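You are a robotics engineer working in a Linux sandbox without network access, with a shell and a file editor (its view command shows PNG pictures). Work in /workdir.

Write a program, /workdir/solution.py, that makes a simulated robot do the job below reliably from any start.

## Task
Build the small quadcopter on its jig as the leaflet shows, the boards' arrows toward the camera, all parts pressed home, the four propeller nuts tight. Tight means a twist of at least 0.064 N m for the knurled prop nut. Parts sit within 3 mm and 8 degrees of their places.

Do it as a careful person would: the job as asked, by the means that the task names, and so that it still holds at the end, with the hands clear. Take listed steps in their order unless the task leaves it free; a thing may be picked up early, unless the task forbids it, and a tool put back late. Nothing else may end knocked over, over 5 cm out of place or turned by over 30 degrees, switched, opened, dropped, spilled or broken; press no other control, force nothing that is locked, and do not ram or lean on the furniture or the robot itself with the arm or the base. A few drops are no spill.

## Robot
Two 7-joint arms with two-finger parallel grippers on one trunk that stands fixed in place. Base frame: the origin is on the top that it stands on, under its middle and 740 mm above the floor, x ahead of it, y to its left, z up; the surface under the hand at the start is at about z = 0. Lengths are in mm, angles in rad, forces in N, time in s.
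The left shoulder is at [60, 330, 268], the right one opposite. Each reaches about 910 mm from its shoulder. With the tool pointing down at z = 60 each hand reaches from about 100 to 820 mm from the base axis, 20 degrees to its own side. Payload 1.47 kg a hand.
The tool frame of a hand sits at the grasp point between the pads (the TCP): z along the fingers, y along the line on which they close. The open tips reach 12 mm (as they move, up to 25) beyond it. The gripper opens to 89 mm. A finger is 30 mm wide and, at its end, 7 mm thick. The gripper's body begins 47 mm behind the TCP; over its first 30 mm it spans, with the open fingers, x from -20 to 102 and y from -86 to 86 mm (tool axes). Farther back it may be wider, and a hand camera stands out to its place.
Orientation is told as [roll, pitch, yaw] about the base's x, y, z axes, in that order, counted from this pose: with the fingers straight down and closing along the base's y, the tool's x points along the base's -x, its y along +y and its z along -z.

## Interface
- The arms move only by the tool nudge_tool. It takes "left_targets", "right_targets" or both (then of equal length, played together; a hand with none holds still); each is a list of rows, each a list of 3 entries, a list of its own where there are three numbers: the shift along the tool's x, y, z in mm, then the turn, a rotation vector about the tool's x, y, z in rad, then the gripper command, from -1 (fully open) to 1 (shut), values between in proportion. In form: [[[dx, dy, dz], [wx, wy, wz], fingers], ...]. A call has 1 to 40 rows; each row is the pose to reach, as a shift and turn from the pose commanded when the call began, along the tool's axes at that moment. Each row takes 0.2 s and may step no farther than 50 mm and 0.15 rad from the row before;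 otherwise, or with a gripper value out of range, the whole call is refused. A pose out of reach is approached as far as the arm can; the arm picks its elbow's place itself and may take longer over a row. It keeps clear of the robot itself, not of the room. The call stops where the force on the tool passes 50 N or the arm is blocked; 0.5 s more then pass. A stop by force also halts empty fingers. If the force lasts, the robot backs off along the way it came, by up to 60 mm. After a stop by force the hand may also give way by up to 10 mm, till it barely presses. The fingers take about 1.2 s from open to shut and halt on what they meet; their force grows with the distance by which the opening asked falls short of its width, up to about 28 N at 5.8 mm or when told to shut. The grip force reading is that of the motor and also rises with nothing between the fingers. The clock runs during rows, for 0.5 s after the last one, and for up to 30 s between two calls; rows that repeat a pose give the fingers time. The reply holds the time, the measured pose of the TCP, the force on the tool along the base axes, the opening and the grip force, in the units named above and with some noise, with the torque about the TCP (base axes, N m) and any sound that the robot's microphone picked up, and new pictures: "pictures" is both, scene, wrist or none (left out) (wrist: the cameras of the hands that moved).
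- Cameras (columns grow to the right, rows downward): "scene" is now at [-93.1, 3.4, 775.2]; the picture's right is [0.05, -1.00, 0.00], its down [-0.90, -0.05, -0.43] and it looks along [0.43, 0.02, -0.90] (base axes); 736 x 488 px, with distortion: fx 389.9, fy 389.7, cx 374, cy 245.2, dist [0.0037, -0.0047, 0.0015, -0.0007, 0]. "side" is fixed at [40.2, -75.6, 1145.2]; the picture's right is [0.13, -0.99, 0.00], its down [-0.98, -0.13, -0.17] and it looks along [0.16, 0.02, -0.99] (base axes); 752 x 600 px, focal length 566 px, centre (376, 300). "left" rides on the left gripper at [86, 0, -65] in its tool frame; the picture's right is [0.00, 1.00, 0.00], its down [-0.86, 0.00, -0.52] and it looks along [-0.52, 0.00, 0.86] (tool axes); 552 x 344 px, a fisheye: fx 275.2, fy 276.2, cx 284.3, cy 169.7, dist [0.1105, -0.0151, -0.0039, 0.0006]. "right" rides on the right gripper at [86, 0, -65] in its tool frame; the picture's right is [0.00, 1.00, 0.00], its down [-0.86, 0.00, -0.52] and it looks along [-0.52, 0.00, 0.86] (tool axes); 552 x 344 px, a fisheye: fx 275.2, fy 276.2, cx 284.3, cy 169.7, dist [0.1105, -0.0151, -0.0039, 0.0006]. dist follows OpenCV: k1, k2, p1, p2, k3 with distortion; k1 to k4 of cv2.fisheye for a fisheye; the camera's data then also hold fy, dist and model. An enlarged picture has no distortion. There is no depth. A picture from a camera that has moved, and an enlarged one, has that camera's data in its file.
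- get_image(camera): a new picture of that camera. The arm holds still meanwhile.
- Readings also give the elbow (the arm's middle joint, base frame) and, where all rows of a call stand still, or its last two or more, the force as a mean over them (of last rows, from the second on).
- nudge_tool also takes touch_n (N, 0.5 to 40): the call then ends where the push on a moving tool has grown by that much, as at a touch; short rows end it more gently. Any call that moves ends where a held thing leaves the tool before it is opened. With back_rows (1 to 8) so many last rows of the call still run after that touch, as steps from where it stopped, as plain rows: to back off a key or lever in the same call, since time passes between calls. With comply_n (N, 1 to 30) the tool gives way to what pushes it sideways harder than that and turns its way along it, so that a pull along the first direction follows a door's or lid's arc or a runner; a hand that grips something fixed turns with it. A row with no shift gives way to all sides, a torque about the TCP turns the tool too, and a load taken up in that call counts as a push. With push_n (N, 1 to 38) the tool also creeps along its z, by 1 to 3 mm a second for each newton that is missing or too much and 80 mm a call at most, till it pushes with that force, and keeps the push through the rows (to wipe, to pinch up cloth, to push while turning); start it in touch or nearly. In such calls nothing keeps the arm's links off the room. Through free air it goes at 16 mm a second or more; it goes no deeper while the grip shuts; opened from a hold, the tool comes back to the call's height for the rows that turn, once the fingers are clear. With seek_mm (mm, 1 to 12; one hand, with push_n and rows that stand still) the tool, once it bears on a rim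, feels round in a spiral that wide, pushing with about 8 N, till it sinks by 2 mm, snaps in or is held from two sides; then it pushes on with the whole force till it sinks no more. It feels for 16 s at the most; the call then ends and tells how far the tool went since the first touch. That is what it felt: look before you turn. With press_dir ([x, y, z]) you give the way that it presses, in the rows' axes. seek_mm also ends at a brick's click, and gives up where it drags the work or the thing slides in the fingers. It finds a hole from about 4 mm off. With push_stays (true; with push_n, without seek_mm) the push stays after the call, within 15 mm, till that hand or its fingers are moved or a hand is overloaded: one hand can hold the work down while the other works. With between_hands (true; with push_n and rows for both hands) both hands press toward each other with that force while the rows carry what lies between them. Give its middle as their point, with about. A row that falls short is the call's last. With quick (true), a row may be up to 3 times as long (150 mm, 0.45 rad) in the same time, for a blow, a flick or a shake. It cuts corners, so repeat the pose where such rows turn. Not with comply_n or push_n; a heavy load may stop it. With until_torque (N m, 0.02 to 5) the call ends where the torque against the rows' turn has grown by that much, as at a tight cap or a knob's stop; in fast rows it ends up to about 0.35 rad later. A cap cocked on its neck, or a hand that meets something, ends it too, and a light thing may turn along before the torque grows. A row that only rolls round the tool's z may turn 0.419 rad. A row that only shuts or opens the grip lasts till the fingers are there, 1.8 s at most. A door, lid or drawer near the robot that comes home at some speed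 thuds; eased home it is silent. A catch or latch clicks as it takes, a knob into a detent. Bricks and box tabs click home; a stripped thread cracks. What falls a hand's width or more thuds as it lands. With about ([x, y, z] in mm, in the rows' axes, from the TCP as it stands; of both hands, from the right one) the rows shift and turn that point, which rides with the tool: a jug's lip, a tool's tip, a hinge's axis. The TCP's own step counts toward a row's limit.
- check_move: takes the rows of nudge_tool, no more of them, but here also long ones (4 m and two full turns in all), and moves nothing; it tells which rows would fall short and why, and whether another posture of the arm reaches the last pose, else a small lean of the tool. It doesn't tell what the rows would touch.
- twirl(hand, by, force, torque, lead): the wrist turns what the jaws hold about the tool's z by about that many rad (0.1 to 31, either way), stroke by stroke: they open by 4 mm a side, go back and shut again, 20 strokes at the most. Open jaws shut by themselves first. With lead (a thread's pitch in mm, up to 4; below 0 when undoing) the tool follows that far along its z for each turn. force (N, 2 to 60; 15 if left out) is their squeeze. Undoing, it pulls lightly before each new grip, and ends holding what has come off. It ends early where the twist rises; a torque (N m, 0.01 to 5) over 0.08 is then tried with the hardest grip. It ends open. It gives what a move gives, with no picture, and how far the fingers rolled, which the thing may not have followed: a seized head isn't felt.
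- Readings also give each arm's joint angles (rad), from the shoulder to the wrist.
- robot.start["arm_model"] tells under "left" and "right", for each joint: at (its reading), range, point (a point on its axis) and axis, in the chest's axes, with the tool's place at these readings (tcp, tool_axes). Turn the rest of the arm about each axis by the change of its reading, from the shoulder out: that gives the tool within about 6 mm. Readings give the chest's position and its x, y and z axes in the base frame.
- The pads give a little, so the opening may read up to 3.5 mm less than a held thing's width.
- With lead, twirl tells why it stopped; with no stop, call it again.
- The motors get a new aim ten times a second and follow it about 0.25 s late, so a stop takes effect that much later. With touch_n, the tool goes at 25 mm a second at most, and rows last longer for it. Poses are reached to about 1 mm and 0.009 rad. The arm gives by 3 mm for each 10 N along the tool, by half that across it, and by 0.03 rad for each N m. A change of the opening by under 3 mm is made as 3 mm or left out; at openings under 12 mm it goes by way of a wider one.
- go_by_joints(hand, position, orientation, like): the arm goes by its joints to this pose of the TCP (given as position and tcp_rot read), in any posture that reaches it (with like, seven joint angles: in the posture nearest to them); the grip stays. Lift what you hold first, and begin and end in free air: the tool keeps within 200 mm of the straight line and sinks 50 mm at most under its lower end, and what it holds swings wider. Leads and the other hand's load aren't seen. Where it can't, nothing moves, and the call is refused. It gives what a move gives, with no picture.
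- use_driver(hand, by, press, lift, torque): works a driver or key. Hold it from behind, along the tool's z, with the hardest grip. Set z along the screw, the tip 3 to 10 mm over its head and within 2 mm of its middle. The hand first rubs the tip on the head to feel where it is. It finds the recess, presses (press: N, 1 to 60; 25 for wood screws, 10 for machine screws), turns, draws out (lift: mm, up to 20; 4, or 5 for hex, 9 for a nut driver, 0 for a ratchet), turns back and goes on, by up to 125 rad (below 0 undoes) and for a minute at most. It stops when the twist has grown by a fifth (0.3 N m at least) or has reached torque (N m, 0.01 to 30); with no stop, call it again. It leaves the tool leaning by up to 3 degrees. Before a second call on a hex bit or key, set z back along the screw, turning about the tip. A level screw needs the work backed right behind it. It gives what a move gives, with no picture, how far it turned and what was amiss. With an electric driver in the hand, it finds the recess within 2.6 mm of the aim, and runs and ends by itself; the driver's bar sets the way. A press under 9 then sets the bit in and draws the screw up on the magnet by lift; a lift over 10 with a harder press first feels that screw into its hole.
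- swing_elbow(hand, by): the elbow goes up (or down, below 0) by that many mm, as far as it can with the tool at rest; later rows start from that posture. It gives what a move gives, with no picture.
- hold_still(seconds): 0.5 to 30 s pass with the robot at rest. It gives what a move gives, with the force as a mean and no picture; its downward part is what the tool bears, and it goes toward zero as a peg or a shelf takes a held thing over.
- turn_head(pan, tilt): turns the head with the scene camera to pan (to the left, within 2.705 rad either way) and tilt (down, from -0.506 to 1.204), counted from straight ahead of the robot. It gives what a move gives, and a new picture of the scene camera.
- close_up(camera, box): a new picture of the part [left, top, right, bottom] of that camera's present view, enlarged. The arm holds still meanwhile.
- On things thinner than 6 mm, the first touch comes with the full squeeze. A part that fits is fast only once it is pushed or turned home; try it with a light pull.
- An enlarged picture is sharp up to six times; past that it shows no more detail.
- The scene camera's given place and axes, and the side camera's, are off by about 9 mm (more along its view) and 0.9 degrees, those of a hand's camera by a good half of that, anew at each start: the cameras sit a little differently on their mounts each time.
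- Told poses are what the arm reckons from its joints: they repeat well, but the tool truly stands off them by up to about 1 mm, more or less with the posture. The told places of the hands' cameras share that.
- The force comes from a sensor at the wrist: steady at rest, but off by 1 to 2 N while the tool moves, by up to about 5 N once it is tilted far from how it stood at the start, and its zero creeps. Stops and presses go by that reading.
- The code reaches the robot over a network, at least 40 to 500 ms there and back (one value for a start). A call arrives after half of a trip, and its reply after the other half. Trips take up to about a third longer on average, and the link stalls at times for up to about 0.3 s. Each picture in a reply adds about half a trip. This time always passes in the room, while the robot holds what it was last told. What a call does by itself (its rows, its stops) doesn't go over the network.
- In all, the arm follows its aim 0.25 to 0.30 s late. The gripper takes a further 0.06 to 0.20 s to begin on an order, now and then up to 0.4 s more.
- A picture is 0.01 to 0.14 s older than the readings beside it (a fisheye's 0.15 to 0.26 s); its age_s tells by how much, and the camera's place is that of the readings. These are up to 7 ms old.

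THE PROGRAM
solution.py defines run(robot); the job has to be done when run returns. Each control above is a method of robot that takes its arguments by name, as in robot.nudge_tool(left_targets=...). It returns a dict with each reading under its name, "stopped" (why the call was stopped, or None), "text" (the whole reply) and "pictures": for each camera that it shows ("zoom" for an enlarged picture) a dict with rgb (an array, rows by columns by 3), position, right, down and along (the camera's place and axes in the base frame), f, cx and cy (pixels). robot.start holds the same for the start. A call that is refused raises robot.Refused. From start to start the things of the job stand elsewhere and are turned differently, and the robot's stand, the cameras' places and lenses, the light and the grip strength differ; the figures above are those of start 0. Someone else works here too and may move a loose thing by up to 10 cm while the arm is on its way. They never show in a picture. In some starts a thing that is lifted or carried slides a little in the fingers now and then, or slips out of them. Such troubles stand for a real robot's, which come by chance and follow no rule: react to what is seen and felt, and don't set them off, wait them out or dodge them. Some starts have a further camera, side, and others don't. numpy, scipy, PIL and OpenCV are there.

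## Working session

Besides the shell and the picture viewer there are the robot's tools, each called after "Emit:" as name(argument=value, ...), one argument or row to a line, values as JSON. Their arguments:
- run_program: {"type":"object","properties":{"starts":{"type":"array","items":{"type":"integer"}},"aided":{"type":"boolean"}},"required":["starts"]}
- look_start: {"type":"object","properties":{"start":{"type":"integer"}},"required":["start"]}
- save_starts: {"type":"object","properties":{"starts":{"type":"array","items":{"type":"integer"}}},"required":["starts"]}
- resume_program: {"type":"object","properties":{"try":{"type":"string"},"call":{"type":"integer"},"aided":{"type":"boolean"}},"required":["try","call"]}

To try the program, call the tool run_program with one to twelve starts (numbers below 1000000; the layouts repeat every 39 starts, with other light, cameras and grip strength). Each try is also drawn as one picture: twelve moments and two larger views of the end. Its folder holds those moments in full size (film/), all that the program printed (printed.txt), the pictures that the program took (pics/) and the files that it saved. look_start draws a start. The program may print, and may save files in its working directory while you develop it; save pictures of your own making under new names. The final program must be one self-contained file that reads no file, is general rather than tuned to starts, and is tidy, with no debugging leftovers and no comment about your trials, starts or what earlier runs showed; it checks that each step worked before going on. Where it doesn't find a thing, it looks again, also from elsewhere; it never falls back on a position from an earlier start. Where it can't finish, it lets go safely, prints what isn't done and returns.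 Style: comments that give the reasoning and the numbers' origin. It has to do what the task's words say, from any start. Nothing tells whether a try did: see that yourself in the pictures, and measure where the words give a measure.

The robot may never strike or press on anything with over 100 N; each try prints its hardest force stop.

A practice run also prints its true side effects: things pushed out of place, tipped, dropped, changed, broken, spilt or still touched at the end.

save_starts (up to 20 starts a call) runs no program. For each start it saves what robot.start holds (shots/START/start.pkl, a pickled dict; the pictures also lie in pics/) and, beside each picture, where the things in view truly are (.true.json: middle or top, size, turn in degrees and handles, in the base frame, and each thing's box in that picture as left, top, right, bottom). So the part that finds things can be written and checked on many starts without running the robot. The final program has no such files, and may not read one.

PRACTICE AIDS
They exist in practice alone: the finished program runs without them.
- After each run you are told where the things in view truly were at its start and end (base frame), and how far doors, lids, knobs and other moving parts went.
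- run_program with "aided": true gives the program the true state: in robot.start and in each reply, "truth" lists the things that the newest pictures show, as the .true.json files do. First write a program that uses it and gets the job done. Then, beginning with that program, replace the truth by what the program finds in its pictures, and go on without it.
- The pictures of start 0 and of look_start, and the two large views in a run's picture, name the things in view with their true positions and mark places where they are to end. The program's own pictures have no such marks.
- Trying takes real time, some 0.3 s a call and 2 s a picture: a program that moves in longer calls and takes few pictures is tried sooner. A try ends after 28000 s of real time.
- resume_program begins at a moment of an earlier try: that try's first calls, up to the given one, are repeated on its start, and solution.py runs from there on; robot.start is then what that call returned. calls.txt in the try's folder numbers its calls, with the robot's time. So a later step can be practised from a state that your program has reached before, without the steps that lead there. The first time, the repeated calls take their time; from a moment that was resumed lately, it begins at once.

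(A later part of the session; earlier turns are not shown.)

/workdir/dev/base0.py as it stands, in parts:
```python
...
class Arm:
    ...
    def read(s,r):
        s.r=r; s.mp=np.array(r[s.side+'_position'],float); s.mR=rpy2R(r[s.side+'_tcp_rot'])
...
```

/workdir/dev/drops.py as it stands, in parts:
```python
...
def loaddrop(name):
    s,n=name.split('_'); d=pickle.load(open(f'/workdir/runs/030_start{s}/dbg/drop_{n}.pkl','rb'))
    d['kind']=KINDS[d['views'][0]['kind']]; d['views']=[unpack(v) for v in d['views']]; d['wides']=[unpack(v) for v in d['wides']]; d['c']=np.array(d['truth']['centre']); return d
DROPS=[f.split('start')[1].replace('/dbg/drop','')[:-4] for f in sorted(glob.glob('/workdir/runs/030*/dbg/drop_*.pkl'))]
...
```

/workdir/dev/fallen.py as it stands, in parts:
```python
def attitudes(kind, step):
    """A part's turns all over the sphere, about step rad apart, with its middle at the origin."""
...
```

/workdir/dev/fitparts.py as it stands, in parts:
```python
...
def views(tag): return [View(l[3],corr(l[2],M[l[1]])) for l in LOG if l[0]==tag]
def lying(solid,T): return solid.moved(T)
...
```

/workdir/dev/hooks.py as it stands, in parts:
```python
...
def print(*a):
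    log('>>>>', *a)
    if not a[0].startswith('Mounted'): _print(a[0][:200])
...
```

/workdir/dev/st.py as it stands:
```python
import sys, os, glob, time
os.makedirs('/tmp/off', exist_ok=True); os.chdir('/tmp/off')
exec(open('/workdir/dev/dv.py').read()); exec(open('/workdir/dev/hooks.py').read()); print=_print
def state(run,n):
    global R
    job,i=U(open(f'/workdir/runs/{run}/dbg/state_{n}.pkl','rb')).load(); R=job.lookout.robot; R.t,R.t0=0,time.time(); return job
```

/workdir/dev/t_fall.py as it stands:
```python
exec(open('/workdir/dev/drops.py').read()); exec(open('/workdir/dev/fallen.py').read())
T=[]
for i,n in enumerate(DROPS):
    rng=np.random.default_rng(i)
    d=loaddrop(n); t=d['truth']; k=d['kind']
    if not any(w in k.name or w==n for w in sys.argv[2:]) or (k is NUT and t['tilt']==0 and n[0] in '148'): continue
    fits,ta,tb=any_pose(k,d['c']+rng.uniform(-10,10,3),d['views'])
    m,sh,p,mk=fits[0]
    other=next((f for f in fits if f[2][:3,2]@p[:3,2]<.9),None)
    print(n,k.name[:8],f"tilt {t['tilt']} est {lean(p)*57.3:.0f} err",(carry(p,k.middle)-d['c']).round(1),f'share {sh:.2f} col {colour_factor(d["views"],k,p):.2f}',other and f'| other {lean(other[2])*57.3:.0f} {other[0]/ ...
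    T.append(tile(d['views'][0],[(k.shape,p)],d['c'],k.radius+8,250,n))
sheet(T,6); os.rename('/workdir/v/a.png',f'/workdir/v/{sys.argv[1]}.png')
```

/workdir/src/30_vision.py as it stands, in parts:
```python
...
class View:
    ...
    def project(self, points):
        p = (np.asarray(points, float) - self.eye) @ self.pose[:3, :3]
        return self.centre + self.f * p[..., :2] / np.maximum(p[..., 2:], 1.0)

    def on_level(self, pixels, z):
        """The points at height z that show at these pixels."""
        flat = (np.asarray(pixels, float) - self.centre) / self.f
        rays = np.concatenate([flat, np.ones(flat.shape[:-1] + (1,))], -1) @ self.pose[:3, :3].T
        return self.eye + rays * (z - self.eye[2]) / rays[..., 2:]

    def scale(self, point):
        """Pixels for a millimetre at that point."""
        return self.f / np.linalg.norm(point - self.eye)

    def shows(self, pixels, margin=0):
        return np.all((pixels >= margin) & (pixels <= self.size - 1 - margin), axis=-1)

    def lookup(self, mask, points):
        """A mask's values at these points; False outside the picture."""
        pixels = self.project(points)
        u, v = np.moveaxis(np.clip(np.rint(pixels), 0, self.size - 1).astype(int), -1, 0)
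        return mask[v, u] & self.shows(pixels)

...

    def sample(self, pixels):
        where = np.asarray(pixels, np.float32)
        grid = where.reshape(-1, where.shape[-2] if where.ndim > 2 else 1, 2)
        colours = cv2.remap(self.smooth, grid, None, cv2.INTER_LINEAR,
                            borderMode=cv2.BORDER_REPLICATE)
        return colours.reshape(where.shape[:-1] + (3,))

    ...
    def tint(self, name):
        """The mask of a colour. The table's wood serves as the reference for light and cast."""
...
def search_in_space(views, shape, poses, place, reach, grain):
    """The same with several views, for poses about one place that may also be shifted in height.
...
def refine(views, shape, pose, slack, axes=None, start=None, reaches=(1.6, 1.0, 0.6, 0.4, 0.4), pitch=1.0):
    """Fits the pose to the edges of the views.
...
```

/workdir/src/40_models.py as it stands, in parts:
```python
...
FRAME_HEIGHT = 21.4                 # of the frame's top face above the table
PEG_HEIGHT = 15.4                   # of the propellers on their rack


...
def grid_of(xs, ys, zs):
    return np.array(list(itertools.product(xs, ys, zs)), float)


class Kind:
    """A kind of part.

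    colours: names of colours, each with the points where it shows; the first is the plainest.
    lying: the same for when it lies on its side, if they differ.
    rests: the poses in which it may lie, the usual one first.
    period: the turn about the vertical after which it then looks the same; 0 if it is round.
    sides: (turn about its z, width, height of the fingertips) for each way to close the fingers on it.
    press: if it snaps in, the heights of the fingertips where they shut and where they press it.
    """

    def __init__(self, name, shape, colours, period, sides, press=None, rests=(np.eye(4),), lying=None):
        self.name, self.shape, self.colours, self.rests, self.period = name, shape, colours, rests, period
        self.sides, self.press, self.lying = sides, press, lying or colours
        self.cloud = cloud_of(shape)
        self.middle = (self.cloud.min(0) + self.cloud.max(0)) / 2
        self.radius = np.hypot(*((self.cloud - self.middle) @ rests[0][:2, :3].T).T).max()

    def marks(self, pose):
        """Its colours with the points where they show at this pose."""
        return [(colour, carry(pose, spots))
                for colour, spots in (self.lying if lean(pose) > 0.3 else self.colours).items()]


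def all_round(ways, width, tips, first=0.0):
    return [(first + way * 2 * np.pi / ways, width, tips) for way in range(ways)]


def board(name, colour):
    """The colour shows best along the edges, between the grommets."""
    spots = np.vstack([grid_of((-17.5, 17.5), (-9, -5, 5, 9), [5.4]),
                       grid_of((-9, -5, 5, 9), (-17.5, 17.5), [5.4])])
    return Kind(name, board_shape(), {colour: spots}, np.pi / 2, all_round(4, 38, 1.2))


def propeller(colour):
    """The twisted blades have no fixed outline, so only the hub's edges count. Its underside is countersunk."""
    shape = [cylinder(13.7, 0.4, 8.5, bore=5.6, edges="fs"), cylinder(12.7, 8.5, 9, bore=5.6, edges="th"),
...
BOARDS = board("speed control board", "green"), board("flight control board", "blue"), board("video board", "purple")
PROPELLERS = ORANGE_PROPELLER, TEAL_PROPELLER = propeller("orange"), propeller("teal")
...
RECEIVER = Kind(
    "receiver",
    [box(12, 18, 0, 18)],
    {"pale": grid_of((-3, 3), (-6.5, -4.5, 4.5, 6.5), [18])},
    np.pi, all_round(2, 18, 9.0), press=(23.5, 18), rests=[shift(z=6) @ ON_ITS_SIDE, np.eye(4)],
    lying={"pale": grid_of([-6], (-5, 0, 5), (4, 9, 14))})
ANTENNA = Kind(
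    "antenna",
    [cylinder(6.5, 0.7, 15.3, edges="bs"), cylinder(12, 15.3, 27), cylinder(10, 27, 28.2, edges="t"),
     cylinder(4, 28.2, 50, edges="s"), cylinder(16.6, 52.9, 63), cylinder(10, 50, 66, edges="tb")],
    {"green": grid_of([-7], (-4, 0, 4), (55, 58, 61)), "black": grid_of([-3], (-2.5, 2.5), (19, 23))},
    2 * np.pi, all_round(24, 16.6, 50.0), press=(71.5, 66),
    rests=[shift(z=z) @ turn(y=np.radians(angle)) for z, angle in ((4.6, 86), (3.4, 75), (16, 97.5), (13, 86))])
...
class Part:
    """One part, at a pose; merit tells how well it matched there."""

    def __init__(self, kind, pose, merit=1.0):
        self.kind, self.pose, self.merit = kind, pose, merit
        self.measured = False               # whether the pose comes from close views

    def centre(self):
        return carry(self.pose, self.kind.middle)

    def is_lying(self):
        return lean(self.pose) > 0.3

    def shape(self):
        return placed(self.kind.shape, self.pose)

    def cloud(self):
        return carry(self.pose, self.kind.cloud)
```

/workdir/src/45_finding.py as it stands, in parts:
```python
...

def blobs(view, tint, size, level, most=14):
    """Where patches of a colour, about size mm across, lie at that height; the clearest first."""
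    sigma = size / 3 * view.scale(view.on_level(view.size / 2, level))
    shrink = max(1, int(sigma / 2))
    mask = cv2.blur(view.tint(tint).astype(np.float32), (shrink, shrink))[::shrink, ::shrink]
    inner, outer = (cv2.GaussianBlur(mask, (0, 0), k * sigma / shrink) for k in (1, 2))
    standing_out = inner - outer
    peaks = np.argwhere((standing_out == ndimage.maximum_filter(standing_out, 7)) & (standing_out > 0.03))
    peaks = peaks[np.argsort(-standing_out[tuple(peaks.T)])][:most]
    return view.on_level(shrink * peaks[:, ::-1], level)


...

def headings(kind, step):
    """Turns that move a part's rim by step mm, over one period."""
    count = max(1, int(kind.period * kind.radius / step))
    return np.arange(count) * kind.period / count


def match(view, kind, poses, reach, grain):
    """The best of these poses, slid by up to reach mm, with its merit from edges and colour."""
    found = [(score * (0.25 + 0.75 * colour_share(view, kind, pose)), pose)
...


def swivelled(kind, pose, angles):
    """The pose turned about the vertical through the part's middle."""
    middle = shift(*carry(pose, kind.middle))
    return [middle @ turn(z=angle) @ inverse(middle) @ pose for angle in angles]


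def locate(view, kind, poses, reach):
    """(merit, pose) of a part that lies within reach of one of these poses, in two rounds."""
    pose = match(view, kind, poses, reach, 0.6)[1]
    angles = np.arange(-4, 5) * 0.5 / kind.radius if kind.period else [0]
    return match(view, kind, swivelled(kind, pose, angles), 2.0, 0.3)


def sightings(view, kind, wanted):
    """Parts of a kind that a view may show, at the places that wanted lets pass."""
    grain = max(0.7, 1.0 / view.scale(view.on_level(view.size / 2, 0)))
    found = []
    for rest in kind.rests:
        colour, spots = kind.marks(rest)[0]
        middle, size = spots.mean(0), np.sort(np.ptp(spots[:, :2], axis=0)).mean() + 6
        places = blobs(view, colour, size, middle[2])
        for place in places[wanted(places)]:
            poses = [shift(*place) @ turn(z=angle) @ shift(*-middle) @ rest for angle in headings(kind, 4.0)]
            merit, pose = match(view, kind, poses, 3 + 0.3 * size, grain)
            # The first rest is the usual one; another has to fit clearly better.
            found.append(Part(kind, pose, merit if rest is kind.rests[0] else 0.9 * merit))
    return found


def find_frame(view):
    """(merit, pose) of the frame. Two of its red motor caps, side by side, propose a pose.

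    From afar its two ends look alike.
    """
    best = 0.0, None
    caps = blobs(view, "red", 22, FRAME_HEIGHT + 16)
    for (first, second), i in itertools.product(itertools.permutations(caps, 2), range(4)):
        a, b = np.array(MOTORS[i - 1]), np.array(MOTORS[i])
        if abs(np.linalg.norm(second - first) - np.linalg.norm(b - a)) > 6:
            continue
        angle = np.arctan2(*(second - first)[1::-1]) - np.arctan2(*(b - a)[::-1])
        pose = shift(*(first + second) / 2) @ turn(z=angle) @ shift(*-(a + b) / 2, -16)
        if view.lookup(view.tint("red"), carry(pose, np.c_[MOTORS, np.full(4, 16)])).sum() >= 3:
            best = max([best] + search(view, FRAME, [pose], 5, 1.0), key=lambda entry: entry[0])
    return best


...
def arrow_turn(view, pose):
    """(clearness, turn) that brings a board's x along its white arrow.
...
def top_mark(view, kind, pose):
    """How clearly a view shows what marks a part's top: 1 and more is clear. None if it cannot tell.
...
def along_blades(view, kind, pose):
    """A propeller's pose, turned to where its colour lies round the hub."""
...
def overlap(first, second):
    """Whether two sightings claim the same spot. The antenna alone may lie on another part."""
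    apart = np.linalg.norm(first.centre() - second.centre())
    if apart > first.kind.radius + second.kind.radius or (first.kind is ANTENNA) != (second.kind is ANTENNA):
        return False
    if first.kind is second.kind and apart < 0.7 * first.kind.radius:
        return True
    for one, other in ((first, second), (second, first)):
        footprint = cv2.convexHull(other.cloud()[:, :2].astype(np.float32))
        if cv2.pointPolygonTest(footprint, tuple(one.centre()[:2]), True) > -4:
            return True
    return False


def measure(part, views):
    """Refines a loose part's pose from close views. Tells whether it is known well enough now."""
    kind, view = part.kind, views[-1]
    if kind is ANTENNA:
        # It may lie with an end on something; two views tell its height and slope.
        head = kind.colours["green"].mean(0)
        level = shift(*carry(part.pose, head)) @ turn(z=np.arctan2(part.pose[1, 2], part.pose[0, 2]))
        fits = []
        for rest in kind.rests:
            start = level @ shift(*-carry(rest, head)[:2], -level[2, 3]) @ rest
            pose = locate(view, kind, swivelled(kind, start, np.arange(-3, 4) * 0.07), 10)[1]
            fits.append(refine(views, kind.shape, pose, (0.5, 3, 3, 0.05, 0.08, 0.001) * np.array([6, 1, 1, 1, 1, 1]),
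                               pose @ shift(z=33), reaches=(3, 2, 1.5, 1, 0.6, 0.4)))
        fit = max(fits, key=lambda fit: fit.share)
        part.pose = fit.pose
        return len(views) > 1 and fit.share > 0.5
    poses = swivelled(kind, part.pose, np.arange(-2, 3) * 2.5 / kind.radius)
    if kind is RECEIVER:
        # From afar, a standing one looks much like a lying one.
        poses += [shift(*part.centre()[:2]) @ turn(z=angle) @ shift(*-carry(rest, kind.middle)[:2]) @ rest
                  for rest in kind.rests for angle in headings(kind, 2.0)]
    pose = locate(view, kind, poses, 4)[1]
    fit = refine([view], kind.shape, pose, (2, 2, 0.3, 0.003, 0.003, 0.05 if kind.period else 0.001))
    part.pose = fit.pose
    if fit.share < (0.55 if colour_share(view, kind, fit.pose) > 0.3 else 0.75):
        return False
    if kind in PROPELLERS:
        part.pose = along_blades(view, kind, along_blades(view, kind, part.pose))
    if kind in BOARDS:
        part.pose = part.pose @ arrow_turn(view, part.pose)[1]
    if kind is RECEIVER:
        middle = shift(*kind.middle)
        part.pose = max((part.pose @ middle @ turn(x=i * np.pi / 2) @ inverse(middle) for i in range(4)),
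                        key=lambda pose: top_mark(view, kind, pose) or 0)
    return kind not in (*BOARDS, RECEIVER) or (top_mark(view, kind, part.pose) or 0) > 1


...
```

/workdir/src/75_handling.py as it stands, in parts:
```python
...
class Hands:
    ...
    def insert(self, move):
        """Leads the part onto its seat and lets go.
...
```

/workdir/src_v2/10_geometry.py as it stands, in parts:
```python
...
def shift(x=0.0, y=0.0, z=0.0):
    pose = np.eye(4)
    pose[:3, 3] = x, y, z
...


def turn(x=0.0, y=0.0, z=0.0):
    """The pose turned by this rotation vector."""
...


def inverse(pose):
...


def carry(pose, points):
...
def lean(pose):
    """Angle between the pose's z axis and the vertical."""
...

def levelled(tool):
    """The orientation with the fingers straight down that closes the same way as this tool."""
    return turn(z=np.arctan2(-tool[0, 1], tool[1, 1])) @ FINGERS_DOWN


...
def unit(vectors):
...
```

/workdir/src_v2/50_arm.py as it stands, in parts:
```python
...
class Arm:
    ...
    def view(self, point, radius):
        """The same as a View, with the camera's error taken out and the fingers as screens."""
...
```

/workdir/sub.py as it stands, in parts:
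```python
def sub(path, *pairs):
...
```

```bash
cd /workdir; cat >> dev/fallen.py <<'E'

def faces(kind):
    """The poses in which it lies on the table on one of its faces."""
    poses = [pose for pose in attitudes(kind, np.pi / 2)]
    out = []
    for pose in poses:
        if not any(np.allclose(pose[2, :3], o[2, :3], atol=1e-3) for o in out): out.append(shift(z=-carry(pose, kind.cloud)[:, 2].min()) @ pose)
    return out

def sightings2(view, kind):
    grain = max(0.7, 1.0 / view.scale(view.on_level(view.size / 2, 0)))
    found = []
    for rest in faces(kind):
        colour, spots = kind.marks(rest)[0]
        middle, size = spots.mean(0), np.sort(np.ptp(spots[:, :2], axis=0)).mean() + 6
        places = blobs(view, colour, size, middle[2])
        count = int(2 * np.pi * kind.radius / 4)
        for place in places:
            poses = [shift(*place) @ turn(z=angle) @ shift(*-middle) @ rest for angle in np.arange(count) * 2 * np.pi / count]
            merit, pose = match(view, kind, poses, 3 + 0.3 * size, grain)
            found.append(Part(kind, pose, merit))
    return found
E
cat > dev/t_sight.py <<'E'
exec(open('/workdir/dev/drops.py').read()); exec(open('/workdir/dev/fallen.py').read())
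for i,n in enumerate(DROPS):
    d=loaddrop(n); t=d['truth']; k=d['kind']
    if not any(w in k.name or w==n for w in sys.argv[1:]) or (t['tilt']==0 and t['foot_top_z'][0]==0): continue
    v=d['wides'][0]
    if not v.shows(v.project(d['c']),10): print(n,k.name[:8],'outside'); continue
    t0=time.time(); F=sorted(sightings2(v,k),key=lambda p:-p.merit)
    px=v.project(d['c']); near=lambda p: np.linalg.norm(v.project(p.centre())-px)/v.scale(d['c'])<10
    good=next((p for p in F if near(p)),None); others=[]
    for p in F:
        if not near(p) and all(np.linalg.norm(p.centre()-o.centre())>15 for o in others): others.append(p)
    print(n,k.name[:8],f"tilt {t['tilt']} z {t['foot_top_z'][0]}",good and f'{good.merit:.2f} est {lean(good.pose)*57.3:.0f} {(good.centre()-d["c"]).round()}','| others',[round(float(p.merit),2) for p in others[:6]],f'{time.time()-t0:.0f}s',flush=True)
E
export OMP_NUM_THREADS=1 OPENBLAS_NUM_THREADS=1; (timeout 570 python3 dev/t_sight.py board receiver propeller nut > /tmp/b.txt 2>&1 &  timeout 570 python3 dev/t_sight.py camera deck battery > /tmp/c.txt 2>&1; wait); sort -k2,2 /tmp/b.txt /tmp/c.txt | cut -c1-130
```

```text
10_4 battery tilt 90 z 0.0 0.61 est 90 [ 0.  0. -0.] | others [0.99, 0.78, 0.78, 0.75, 0.71, 0.64] 5s
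1_4 battery tilt 145 z 0.0 0.46 est 90 [-6. -2. -7.] | others [0.73, 0.7, 0.67, 0.54, 0.49, 0.47] 7s
2_4 battery tilt 0 z 9.0 0.64 est 180 [ 0.  0. -9.] | others [0.99, 0.98, 0.92, 0.62, 0.6, 0.53] 5s
4_4 battery outside
7_4 battery tilt 90 z 9.0 0.67 est 90 [ 1. -4. -9.] | others [0.99, 0.78, 0.66, 0.45, 0.42, 0.41] 6s
8_4 battery outside
0_2 camera outside
2_2 camera tilt 90 z 0.0 0.65 est 180 [-3.  1. -4.] | others [0.53, 0.53, 0.44, 0.31, 0.3, 0.26] 2s
3_2 camera tilt 90 z 0.0 0.81 est 90 [ 3. -5.  4.] | others [0.63, 0.54, 0.43, 0.43, 0.27, 0.22] 2s
8_2 camera tilt 76 z -2.0 0.60 est 90 [-3.  2.  2.] | others [0.59, 0.51, 0.42, 0.36, 0.28, 0.24] 3s
10_6 deck tilt 14 z 0.0 0.53 est 90 [11. 12. 30.] | others [0.8, 0.56, 0.49, 0.46, 0.39, 0.33] 8s
2_6 deck outside
3_6 deck tilt 163 z 11.0 None | others [0.48, 0.39, 0.34, 0.33, 0.28, 0.27] 8s
4_6 deck tilt 146 z 1.0 0.17 est 0 [ -7.   4. -24.] | others [0.57, 0.44, 0.35, 0.34, 0.31, 0.3] 10s
10_1 flight c tilt 28 z 9.0 0.37 est 0 [  4.   2. -18.] | others [0.38] 0s
1_1 flight c tilt 180 z 0.0 0.78 est 0 [ 1.  1. -1.] | others [0.4, 0.23] 0s
0_3 nut tilt 90 z -3.0 0.45 est 0 [-1.  1. -1.] | others [0.82, 0.79, 0.59, 0.49, 0.42, 0.4] 1s
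2_0 nut tilt 90 z -2.0 0.36 est 0 [-0. -1. -1.] | others [0.83, 0.68, 0.45, 0.34, 0.28, 0.28] 1s
4_3 nut tilt 90 z -3.0 0.43 est 0 [ 2.  0. -1.] | others [0.62, 0.58, 0.57, 0.4, 0.38, 0.38] 1s
7_0 nut tilt 90 z -2.0 0.47 est 0 [-3.  1. -1.] | others [0.85, 0.44, 0.39, 0.36, 0.31, 0.3] 1s
7_7 nut tilt 90 z -3.0 0.43 est 0 [-1.  0. -1.] | others [0.43, 0.43, 0.41, 0.28, 0.28, 0.27] 1s
8_0 nut tilt 90 z 0.0 0.44 est 0 [-2.  2. -1.] | others [0.91, 0.53, 0.45, 0.42, 0.34, 0.32] 1s
8_7 nut tilt 90 z 0.0 0.48 est 0 [ 2. -1. -1.] | others [0.75, 0.49, 0.37, 0.33, 0.31, 0.23] 1s
0_5 orange p tilt 173 z 17.0 0.78 est 180 [  4.   5. -22.] | others [0.82, 0.74, 0.64, 0.62, 0.35, 0.28] 3s
10_5 orange p tilt 154 z 0.0 0.69 est 0 [ -2.  -2. -12.] | others [0.75, 0.74, 0.57, 0.37, 0.22, 0.19] 1s
4_5 orange p tilt 3 z -2.0 None | others [0.78, 0.69, 0.67, 0.58, 0.52, 0.4] 2s
8_5 orange p tilt 180 z 0.0 0.83 est 180 [ 1.  1. -0.] | others [0.65, 0.51, 0.23, 0.22] 1s
2_8 receiver tilt 180 z 0.0 0.98 est 0 [-0.  0.  0.] | others [0.52, 0.45, 0.41, 0.41, 0.38, 0.34] 2s
3_8 receiver tilt 90 z 0.0 0.98 est 90 [-0. -1.  0.] | others [0.67, 0.59, 0.53, 0.53, 0.52, 0.51] 2s
7_8 receiver tilt 90 z 0.0 0.78 est 90 [1. 0. 0.] | others [0.65, 0.47, 0.46, 0.45, 0.44, 0.42] 2s
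1_5 teal pro tilt 180 z 9.0 None | others [0.8, 0.8, 0.78, 0.78, 0.77, 0.75] 2s
3_5 teal pro tilt 180 z 0.0 0.71 est 90 [-1. -3. 33.] | others [0.81, 0.48, 0.24] 1s
2_1 video bo tilt 180 z 0.0 0.72 est 0 [ 0.  0. -1.] | others [0.4, 0.19] 1s
8_1 video bo outside
```

```bash
cd /workdir
cat > t_tmp.py <<'E'
import sys; sys.path.insert(0,'/workdir')
from sub import sub
sub('10_geometry.py',
('''def levelled(tool):''','''def about(point, motion):
    """The motion, carried out about this point instead of the origin."""
    return shift(*point) @ motion @ shift(*-np.asarray(point))


def levelled(tool):'''))
sub('30_vision.py',
('''    def sample(self, pixels):''','''    def speckled(self, points, margin):
        """The mask of what lies within margin mm of these points; unlike covered, it keeps holes open."""
        mask = np.zeros(self.size[::-1], np.uint8)
        pixels = self.project(points)
        mask[tuple(np.rint(pixels[self.shows(pixels)]).astype(int).T[::-1])] = 1
        size = 2 * round(margin * self.scale(self.on_level(self.size / 2, 0))) + 1
        return cv2.dilate(mask, np.ones((size, size))) > 0

    def sample(self, pixels):'''))
sub('40_models.py',
('''    lying: the same for when it lies on its side, if they differ.
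    rests: the poses in which it may lie, the usual one first.
    period: the turn about the vertical after which it then looks the same; 0 if it is round.
''','''    lying: the same for when it lies any other way, if they differ.
    rests: the poses in which it is laid out, the usual one first.
    period: the turn about its z after which it looks the same; 0 if it is round.
'''),
('''    def marks(self, pose):
        """Its colours with the points where they show at this pose."""
        return [(colour, carry(pose, spots))
                for colour, spots in (self.lying if lean(pose) > 0.3 else self.colours).items()]
''','''    def marks(self, pose):
        """Its colours with the points where they show at this pose."""
        return [(colour, carry(pose, spots))
                for colour, spots in (self.lying if lean(pose) > 0.3 else self.colours).items()]

    def lowest(self, pose):
        return carry(pose, self.cloud)[:, 2].min()

    def grounded(self, pose):
        """The pose with the same turn that stands on the table, with the middle over the origin."""
        return shift(*-carry(pose, self.middle)[:2], -self.lowest(pose)) @ pose

    def attitudes(self, step):
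        """Its turns from upright to upside down, about step rad apart, but for turns about the vertical."""
        for tilt in np.arange(0, 3.15, step):
            count = max(1, 4 * round(np.pi / 2 * np.sin(tilt) / step))
            for spin in range(max(1, round(count * self.period / 2 / np.pi))):
                yield turn(y=tilt) @ turn(z=spin * 2 * np.pi / count)
'''),
('''    2 * np.pi, all_round(24, 16.6, 50.0), press''','''    0, all_round(24, 16.6, 50.0), press'''),
('''    lying={"pale": grid_of([-6], (-5, 0, 5), (4, 9, 14))})''','''    lying={"pale": grid_of([-3], (-5, 0, 5), (4, 9, 14))})'''),
('''    """One part, at a pose; merit tells how well it matched there."""

    def __init__(self, kind, pose, merit=1.0):
        self.kind, self.pose, self.merit = kind, pose, merit
''','''    """One part, at a pose; merit tells how well it matched there. One that has fallen may lie anyhow."""

    def __init__(self, kind, pose, merit=1.0, fallen=False):
        self.kind, self.pose, self.merit, self.fallen = kind, pose, merit, fallen
'''),
('''    def shape(self):
        return placed''','''    def lies_about(self, rest, tolerance):
        """Whether it lies as in that pose, but for a turn about the vertical."""
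        return self.pose[2, :3] @ rest[2, :3] > np.cos(tolerance)

    def shape(self):
        return placed'''),
('''PEG_HEIGHT = 15.4                   # of the propellers on their rack
''','''PLATE_HEIGHT = 8.7                  # of the jig's plate and of the rack's
PEG_HEIGHT = 15.4                   # of the propellers on their rack
'''))
sub('45_finding.py',
('''def blobs(view, tint, size, level, most=14):
    """Where patches of a colour, about size mm across, lie at that height; the clearest first."""
    sigma = size / 3 * view.scale(view.on_level(view.size / 2, level))
    shrink = max(1, int(sigma / 2))
    mask = cv2.blur(view.tint(tint).astype(np.float32), (shrink, shrink))[::shrink, ::shrink]
''','''def blobs(view, mask, size, level, most=14):
    """Where patches of a mask, about size mm across, lie at that height; the clearest first."""
    sigma = size / 3 * view.scale(view.on_level(view.size / 2, level))
    shrink = max(1, int(sigma / 2))
    mask = cv2.blur(mask.astype(np.float32), (shrink, shrink))[::shrink, ::shrink]
'''),
('''def headings(kind, step):
    """Turns that move a part's rim by step mm, over one period."""
    count = max(1, int(kind.period * kind.radius / step))
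    return np.arange(count) * kind.period / count
''','''def period_of(kind, pose):
    """The turn about the vertical after which a part in this pose looks the same; 0 if any does."""
    return kind.period if abs(pose[2, 2]) > 0.999 or (kind is RECEIVER and abs(pose[2, 0]) > 0.999) else 2 * np.pi


def headings(kind, pose, step):
    """Turns that move a part's rim by step mm, over one period."""
    period = period_of(kind, pose)
    count = max(1, int(period * kind.radius / step))
    return np.arange(count) * period / count
'''),
('''    middle = shift(*carry(pose, kind.middle))
    return [middle @ turn(z=angle) @ inverse(middle) @ pose for angle in angles]
''','''    return [about(carry(pose, kind.middle), turn(z=angle)) @ pose for angle in angles]
'''),
('''    angles = np.arange(-4, 5) * 0.5 / kind.radius if kind.period else [0]
''','''    angles = np.arange(-4, 5) * 0.5 / kind.radius if period_of(kind, pose) else [0]
'''),
('''def sightings(view, kind, wanted):
    """Parts of a kind that a view may show, at the places that wanted lets pass."""
    grain = max(0.7, 1.0 / view.scale(view.on_level(view.size / 2, 0)))
    found = []
    for rest in kind.rests:
        colour, spots = kind.marks(rest)[0]
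        middle, size = spots.mean(0), np.sort(np.ptp(spots[:, :2], axis=0)).mean() + 6
        places = blobs(view, colour, size, middle[2])
        for place in places[wanted(places)]:
            poses = [shift(*place) @ turn(z=angle) @ shift(*-middle) @ rest for angle in headings(kind, 4.0)]
            merit, pose = match(view, kind, poses, 3 + 0.3 * size, grain)
            # The first rest is the usual one; another has to fit clearly better.
            found.append(Part(kind, pose, merit if rest is kind.rests[0] else 0.9 * merit))
    return found
''','''def sightings(view, kind, rests, wanted, ignored=np.False_):
    """Parts of a kind that a view may show in one of these rests.

    wanted tells which places are worth a try, and the pixels of the mask ignored propose none.
    """
    grain = max(0.7, 1.0 / view.scale(view.on_level(view.size / 2, 0)))
    found = []
    for rest in rests:
        colour, spots = kind.marks(rest)[0]
        middle, size = spots.mean(0), np.sort(np.ptp(spots[:, :2], axis=0)).mean() + 6
        places = blobs(view, view.tint(colour) & ~ignored, size, middle[2])
        for place in places[wanted(places)]:
            poses = [shift(*place) @ turn(z=angle) @ shift(*-middle) @ rest for angle in headings(kind, rest, 4.0)]
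            merit, pose = match(view, kind, poses, 3 + 0.3 * size, grain)
            # The first rest is the usual one; another has to fit clearly better.
            found.append(Part(kind, pose, merit if rest is rests[0] else 0.9 * merit))
    return found
'''),
('''    caps = blobs(view, "red", 22''','''    caps = blobs(view, view.tint("red"), 22'''),
('''    """Whether two sightings claim the same spot. The antenna alone may lie on another part."""
    apart = np.linalg.norm(first.centre() - second.centre())
    if apart > first.kind.radius + second.kind.radius or (first.kind is ANTENNA) != (second.kind is ANTENNA):
        return False
''','''    """Whether two sightings claim the same spot. Only the antenna or a fallen part may lie on another kind."""
    apart = np.linalg.norm(first.centre() - second.centre())
    on_top = first.kind is not second.kind and any(part.kind is ANTENNA or part.fallen for part in (first, second))
    if on_top or apart > first.kind.radius + second.kind.radius:
        return False
'''),
('''def measure(part, views):
    """Refines a loose part's pose from close views. Tells whether it is known well enough now."""
    kind, view = part.kind, views[-1]
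    if kind is ANTENNA:
''','''def fallen_pose(kind, place, views):
    """The fit of a part that lies anyhow within 27 mm of a place, from three views or more.

    All its turns are tried coarsely and the best ones finely. Most parts look much alike from
    several sides, so the winner is also tried turned by quarters.
    """
    def colourfulness(pose):
        shares = [[min(1.0, 1.3 * view.lookup(view.tint(colour), carry(pose, spots)).mean())
                   for colour, spots in kind.lying.items()] for view in views]
        return 0.25 + 0.75 * np.prod(shares, axis=1).mean()

    def best_of(poses, reach, grain):
        found = search_in_space(views, kind.shape, poses, carry(poses[0], kind.middle), reach, grain)
        return [pose for score, pose in sorted(found, key=lambda entry: -entry[0] * colourfulness(entry[1]))]

    def fitted(pose, height=3.0, tilt=0.1):
        return refine(views, kind.shape, pose, (3, 3, height, tilt, tilt, 0.1), shift(*carry(pose, kind.middle)),
                      reaches=(3, 2.5, 2, 1.5, 1, 0.6, 0.4))

    def worth(fit):
        marks = [mark for mark in (top_mark(view, kind, fit.pose) for view in views) if mark is not None]
        return (np.sqrt(fit.share * fit.hits) * colourfulness(fit.pose) * (kind.lowest(fit.pose) > -4)
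                * (0.85 + 0.15 * np.clip(max(marks, default=1), 0, 2)))

    def flat(pose):
        """The fit with the nearest face level, and on the table or a plate if it is near one."""
        up = pose[:3, np.abs(pose[2, :3]).argmax()]
        axis = np.cross(up * np.sign(up[2]), [0, 0, 1])
        pose = about(carry(pose, kind.middle), turn(*unit(axis) * np.arcsin(np.linalg.norm(axis)))) @ pose
        drop = min(kind.lowest(pose), kind.lowest(pose) - PLATE_HEIGHT, key=abs)
        return fitted(shift(z=-drop) @ pose, 0.01, 0.002) if abs(drop) < 4.4 else fitted(pose, tilt=0.002)

    step, grain = np.pi / (12 if kind.radius < 40 else 18), 0.6 + kind.radius / 60
    poses = [shift(*place) @ turn(z=angle) @ attitude @ shift(*-kind.middle)
             for attitude in kind.attitudes(step) for angle in headings(kind, attitude, step * kind.radius)]
    fits = []
    for pose in best_of(poses, 27, grain)[:10]:
        near = [about(carry(pose, kind.middle), turn(*by)) @ pose for by in grid_of(*[(-0.09, 0, 0.09)] * 3)]
        fits.append(fitted(best_of(near, 4 * grain, grain / 2)[0]))
    best = max(fits, key=worth).pose
    fits += [fitted(best @ about(kind.middle * [0, 0, 1], turn(*quarters)))
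             for quarters in Rotation.create_group("O").as_rotvec()]
    fits.sort(key=worth, reverse=True)
    # Lying flat is the rule; a tilted pose has to fit clearly better.
    lying_flat = max((flat(fit.pose) for fit in fits[:8]), key=worth)
    fit = fits[0] if worth(fits[0]) > 1.1 * worth(lying_flat) else lying_flat
    # Of the turns about its z that look alike, the one with x lowest is taken, as in the usual rests.
    spins = np.arange(0, 6.28, kind.period or 0.01)
    return fit._replace(pose=min((fit.pose @ turn(z=spin) for spin in spins), key=lambda pose: pose[2, 0]))


def measure(part, views):
    """Refines a loose part's pose from close views. Tells whether it is known well enough now."""
    kind, view = part.kind, views[-1]
    if part.fallen:
        if len(views) < 3:
            return False
        fit = fallen_pose(kind, part.centre(), views)
        part.pose = along_blades(view, kind, fit.pose) if kind in PROPELLERS else fit.pose
        if kind in BOARDS and not part.is_lying():
            part.pose = part.pose @ max((arrow_turn(view, part.pose) for view in views), key=lambda entry: entry[0])[1]
        # True parts reach 0.75 and more, the hub of a propeller 0.58.
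        return fit.share > (0.5 if kind in PROPELLERS else 0.66)
    if kind is ANTENNA:
'''),
('''        poses += [shift(*part.centre()[:2]) @ turn(z=angle) @ shift(*-carry(rest, kind.middle)[:2]) @ rest
                  for rest in kind.rests for angle in headings(kind, 2.0)]
''','''        poses += [shift(*part.centre()[:2]) @ turn(z=angle) @ kind.grounded(rest)
                  for rest in kind.rests for angle in headings(kind, rest, 2.0)]
'''),
('''        middle = shift(*kind.middle)
        part.pose = max((part.pose @ middle @ turn(x=i * np.pi / 2) @ inverse(middle) for i in range(4)),
''','''        part.pose = max((part.pose @ about(kind.middle, turn(x=i * np.pi / 2)) for i in range(4)),
'''))
E
python3 t_tmp.py; grep -n "period" src/*.py | grep -v "^src/4"
```

```text
src/10_geometry.py:73:def wrap(angle, period=2 * np.pi):
src/10_geometry.py:74:    return (angle + period / 2) % period - period / 2
src/75_handling.py:51:        slack = 1.5, 1.5, 0.2, slope, slope, 0.01 if kind.period else 0.001
src/75_handling.py:162:        fit = best_fit(view, kind.shape, poses, 1.5, (0.5, 0.5, 1.5, 0.01, 0.01, 0.03 if kind.period else 0.001))
```

```bash
cd /workdir; wc -l src/*.py; ls runs | tail -20
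```

```text
    80 src/10_geometry.py
   152 src/20_shapes.py
   265 src/30_vision.py
   235 src/40_models.py
   312 src/45_finding.py
   226 src/50_arm.py
   152 src/55_room.py
   132 src/58_moving.py
   248 src/60_seeing.py
   235 src/70_planning.py
   277 src/75_handling.py
    79 src/80_job.py
  2393 total
## ctx 11: noise floor in nearest_edges (3x), new antenna model, move.taken prior, antenna slope in pick. 4 runs go in parallel at the same speed as 2.
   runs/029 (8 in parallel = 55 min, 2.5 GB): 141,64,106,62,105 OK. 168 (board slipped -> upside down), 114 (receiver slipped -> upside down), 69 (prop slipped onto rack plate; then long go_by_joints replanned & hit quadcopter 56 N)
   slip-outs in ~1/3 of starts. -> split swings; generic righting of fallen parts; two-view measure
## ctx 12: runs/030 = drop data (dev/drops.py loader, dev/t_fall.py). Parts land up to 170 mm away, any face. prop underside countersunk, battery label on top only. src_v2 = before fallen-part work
028_start58
028_start65
028_start72
028_start73
029_start105
029_start106
029_start114
029_start141
029_start168
029_start62
029_start64
029_start69
030_start0
030_start1
030_start10
030_start2
030_start3
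030_start4
030_start7
030_start8
```

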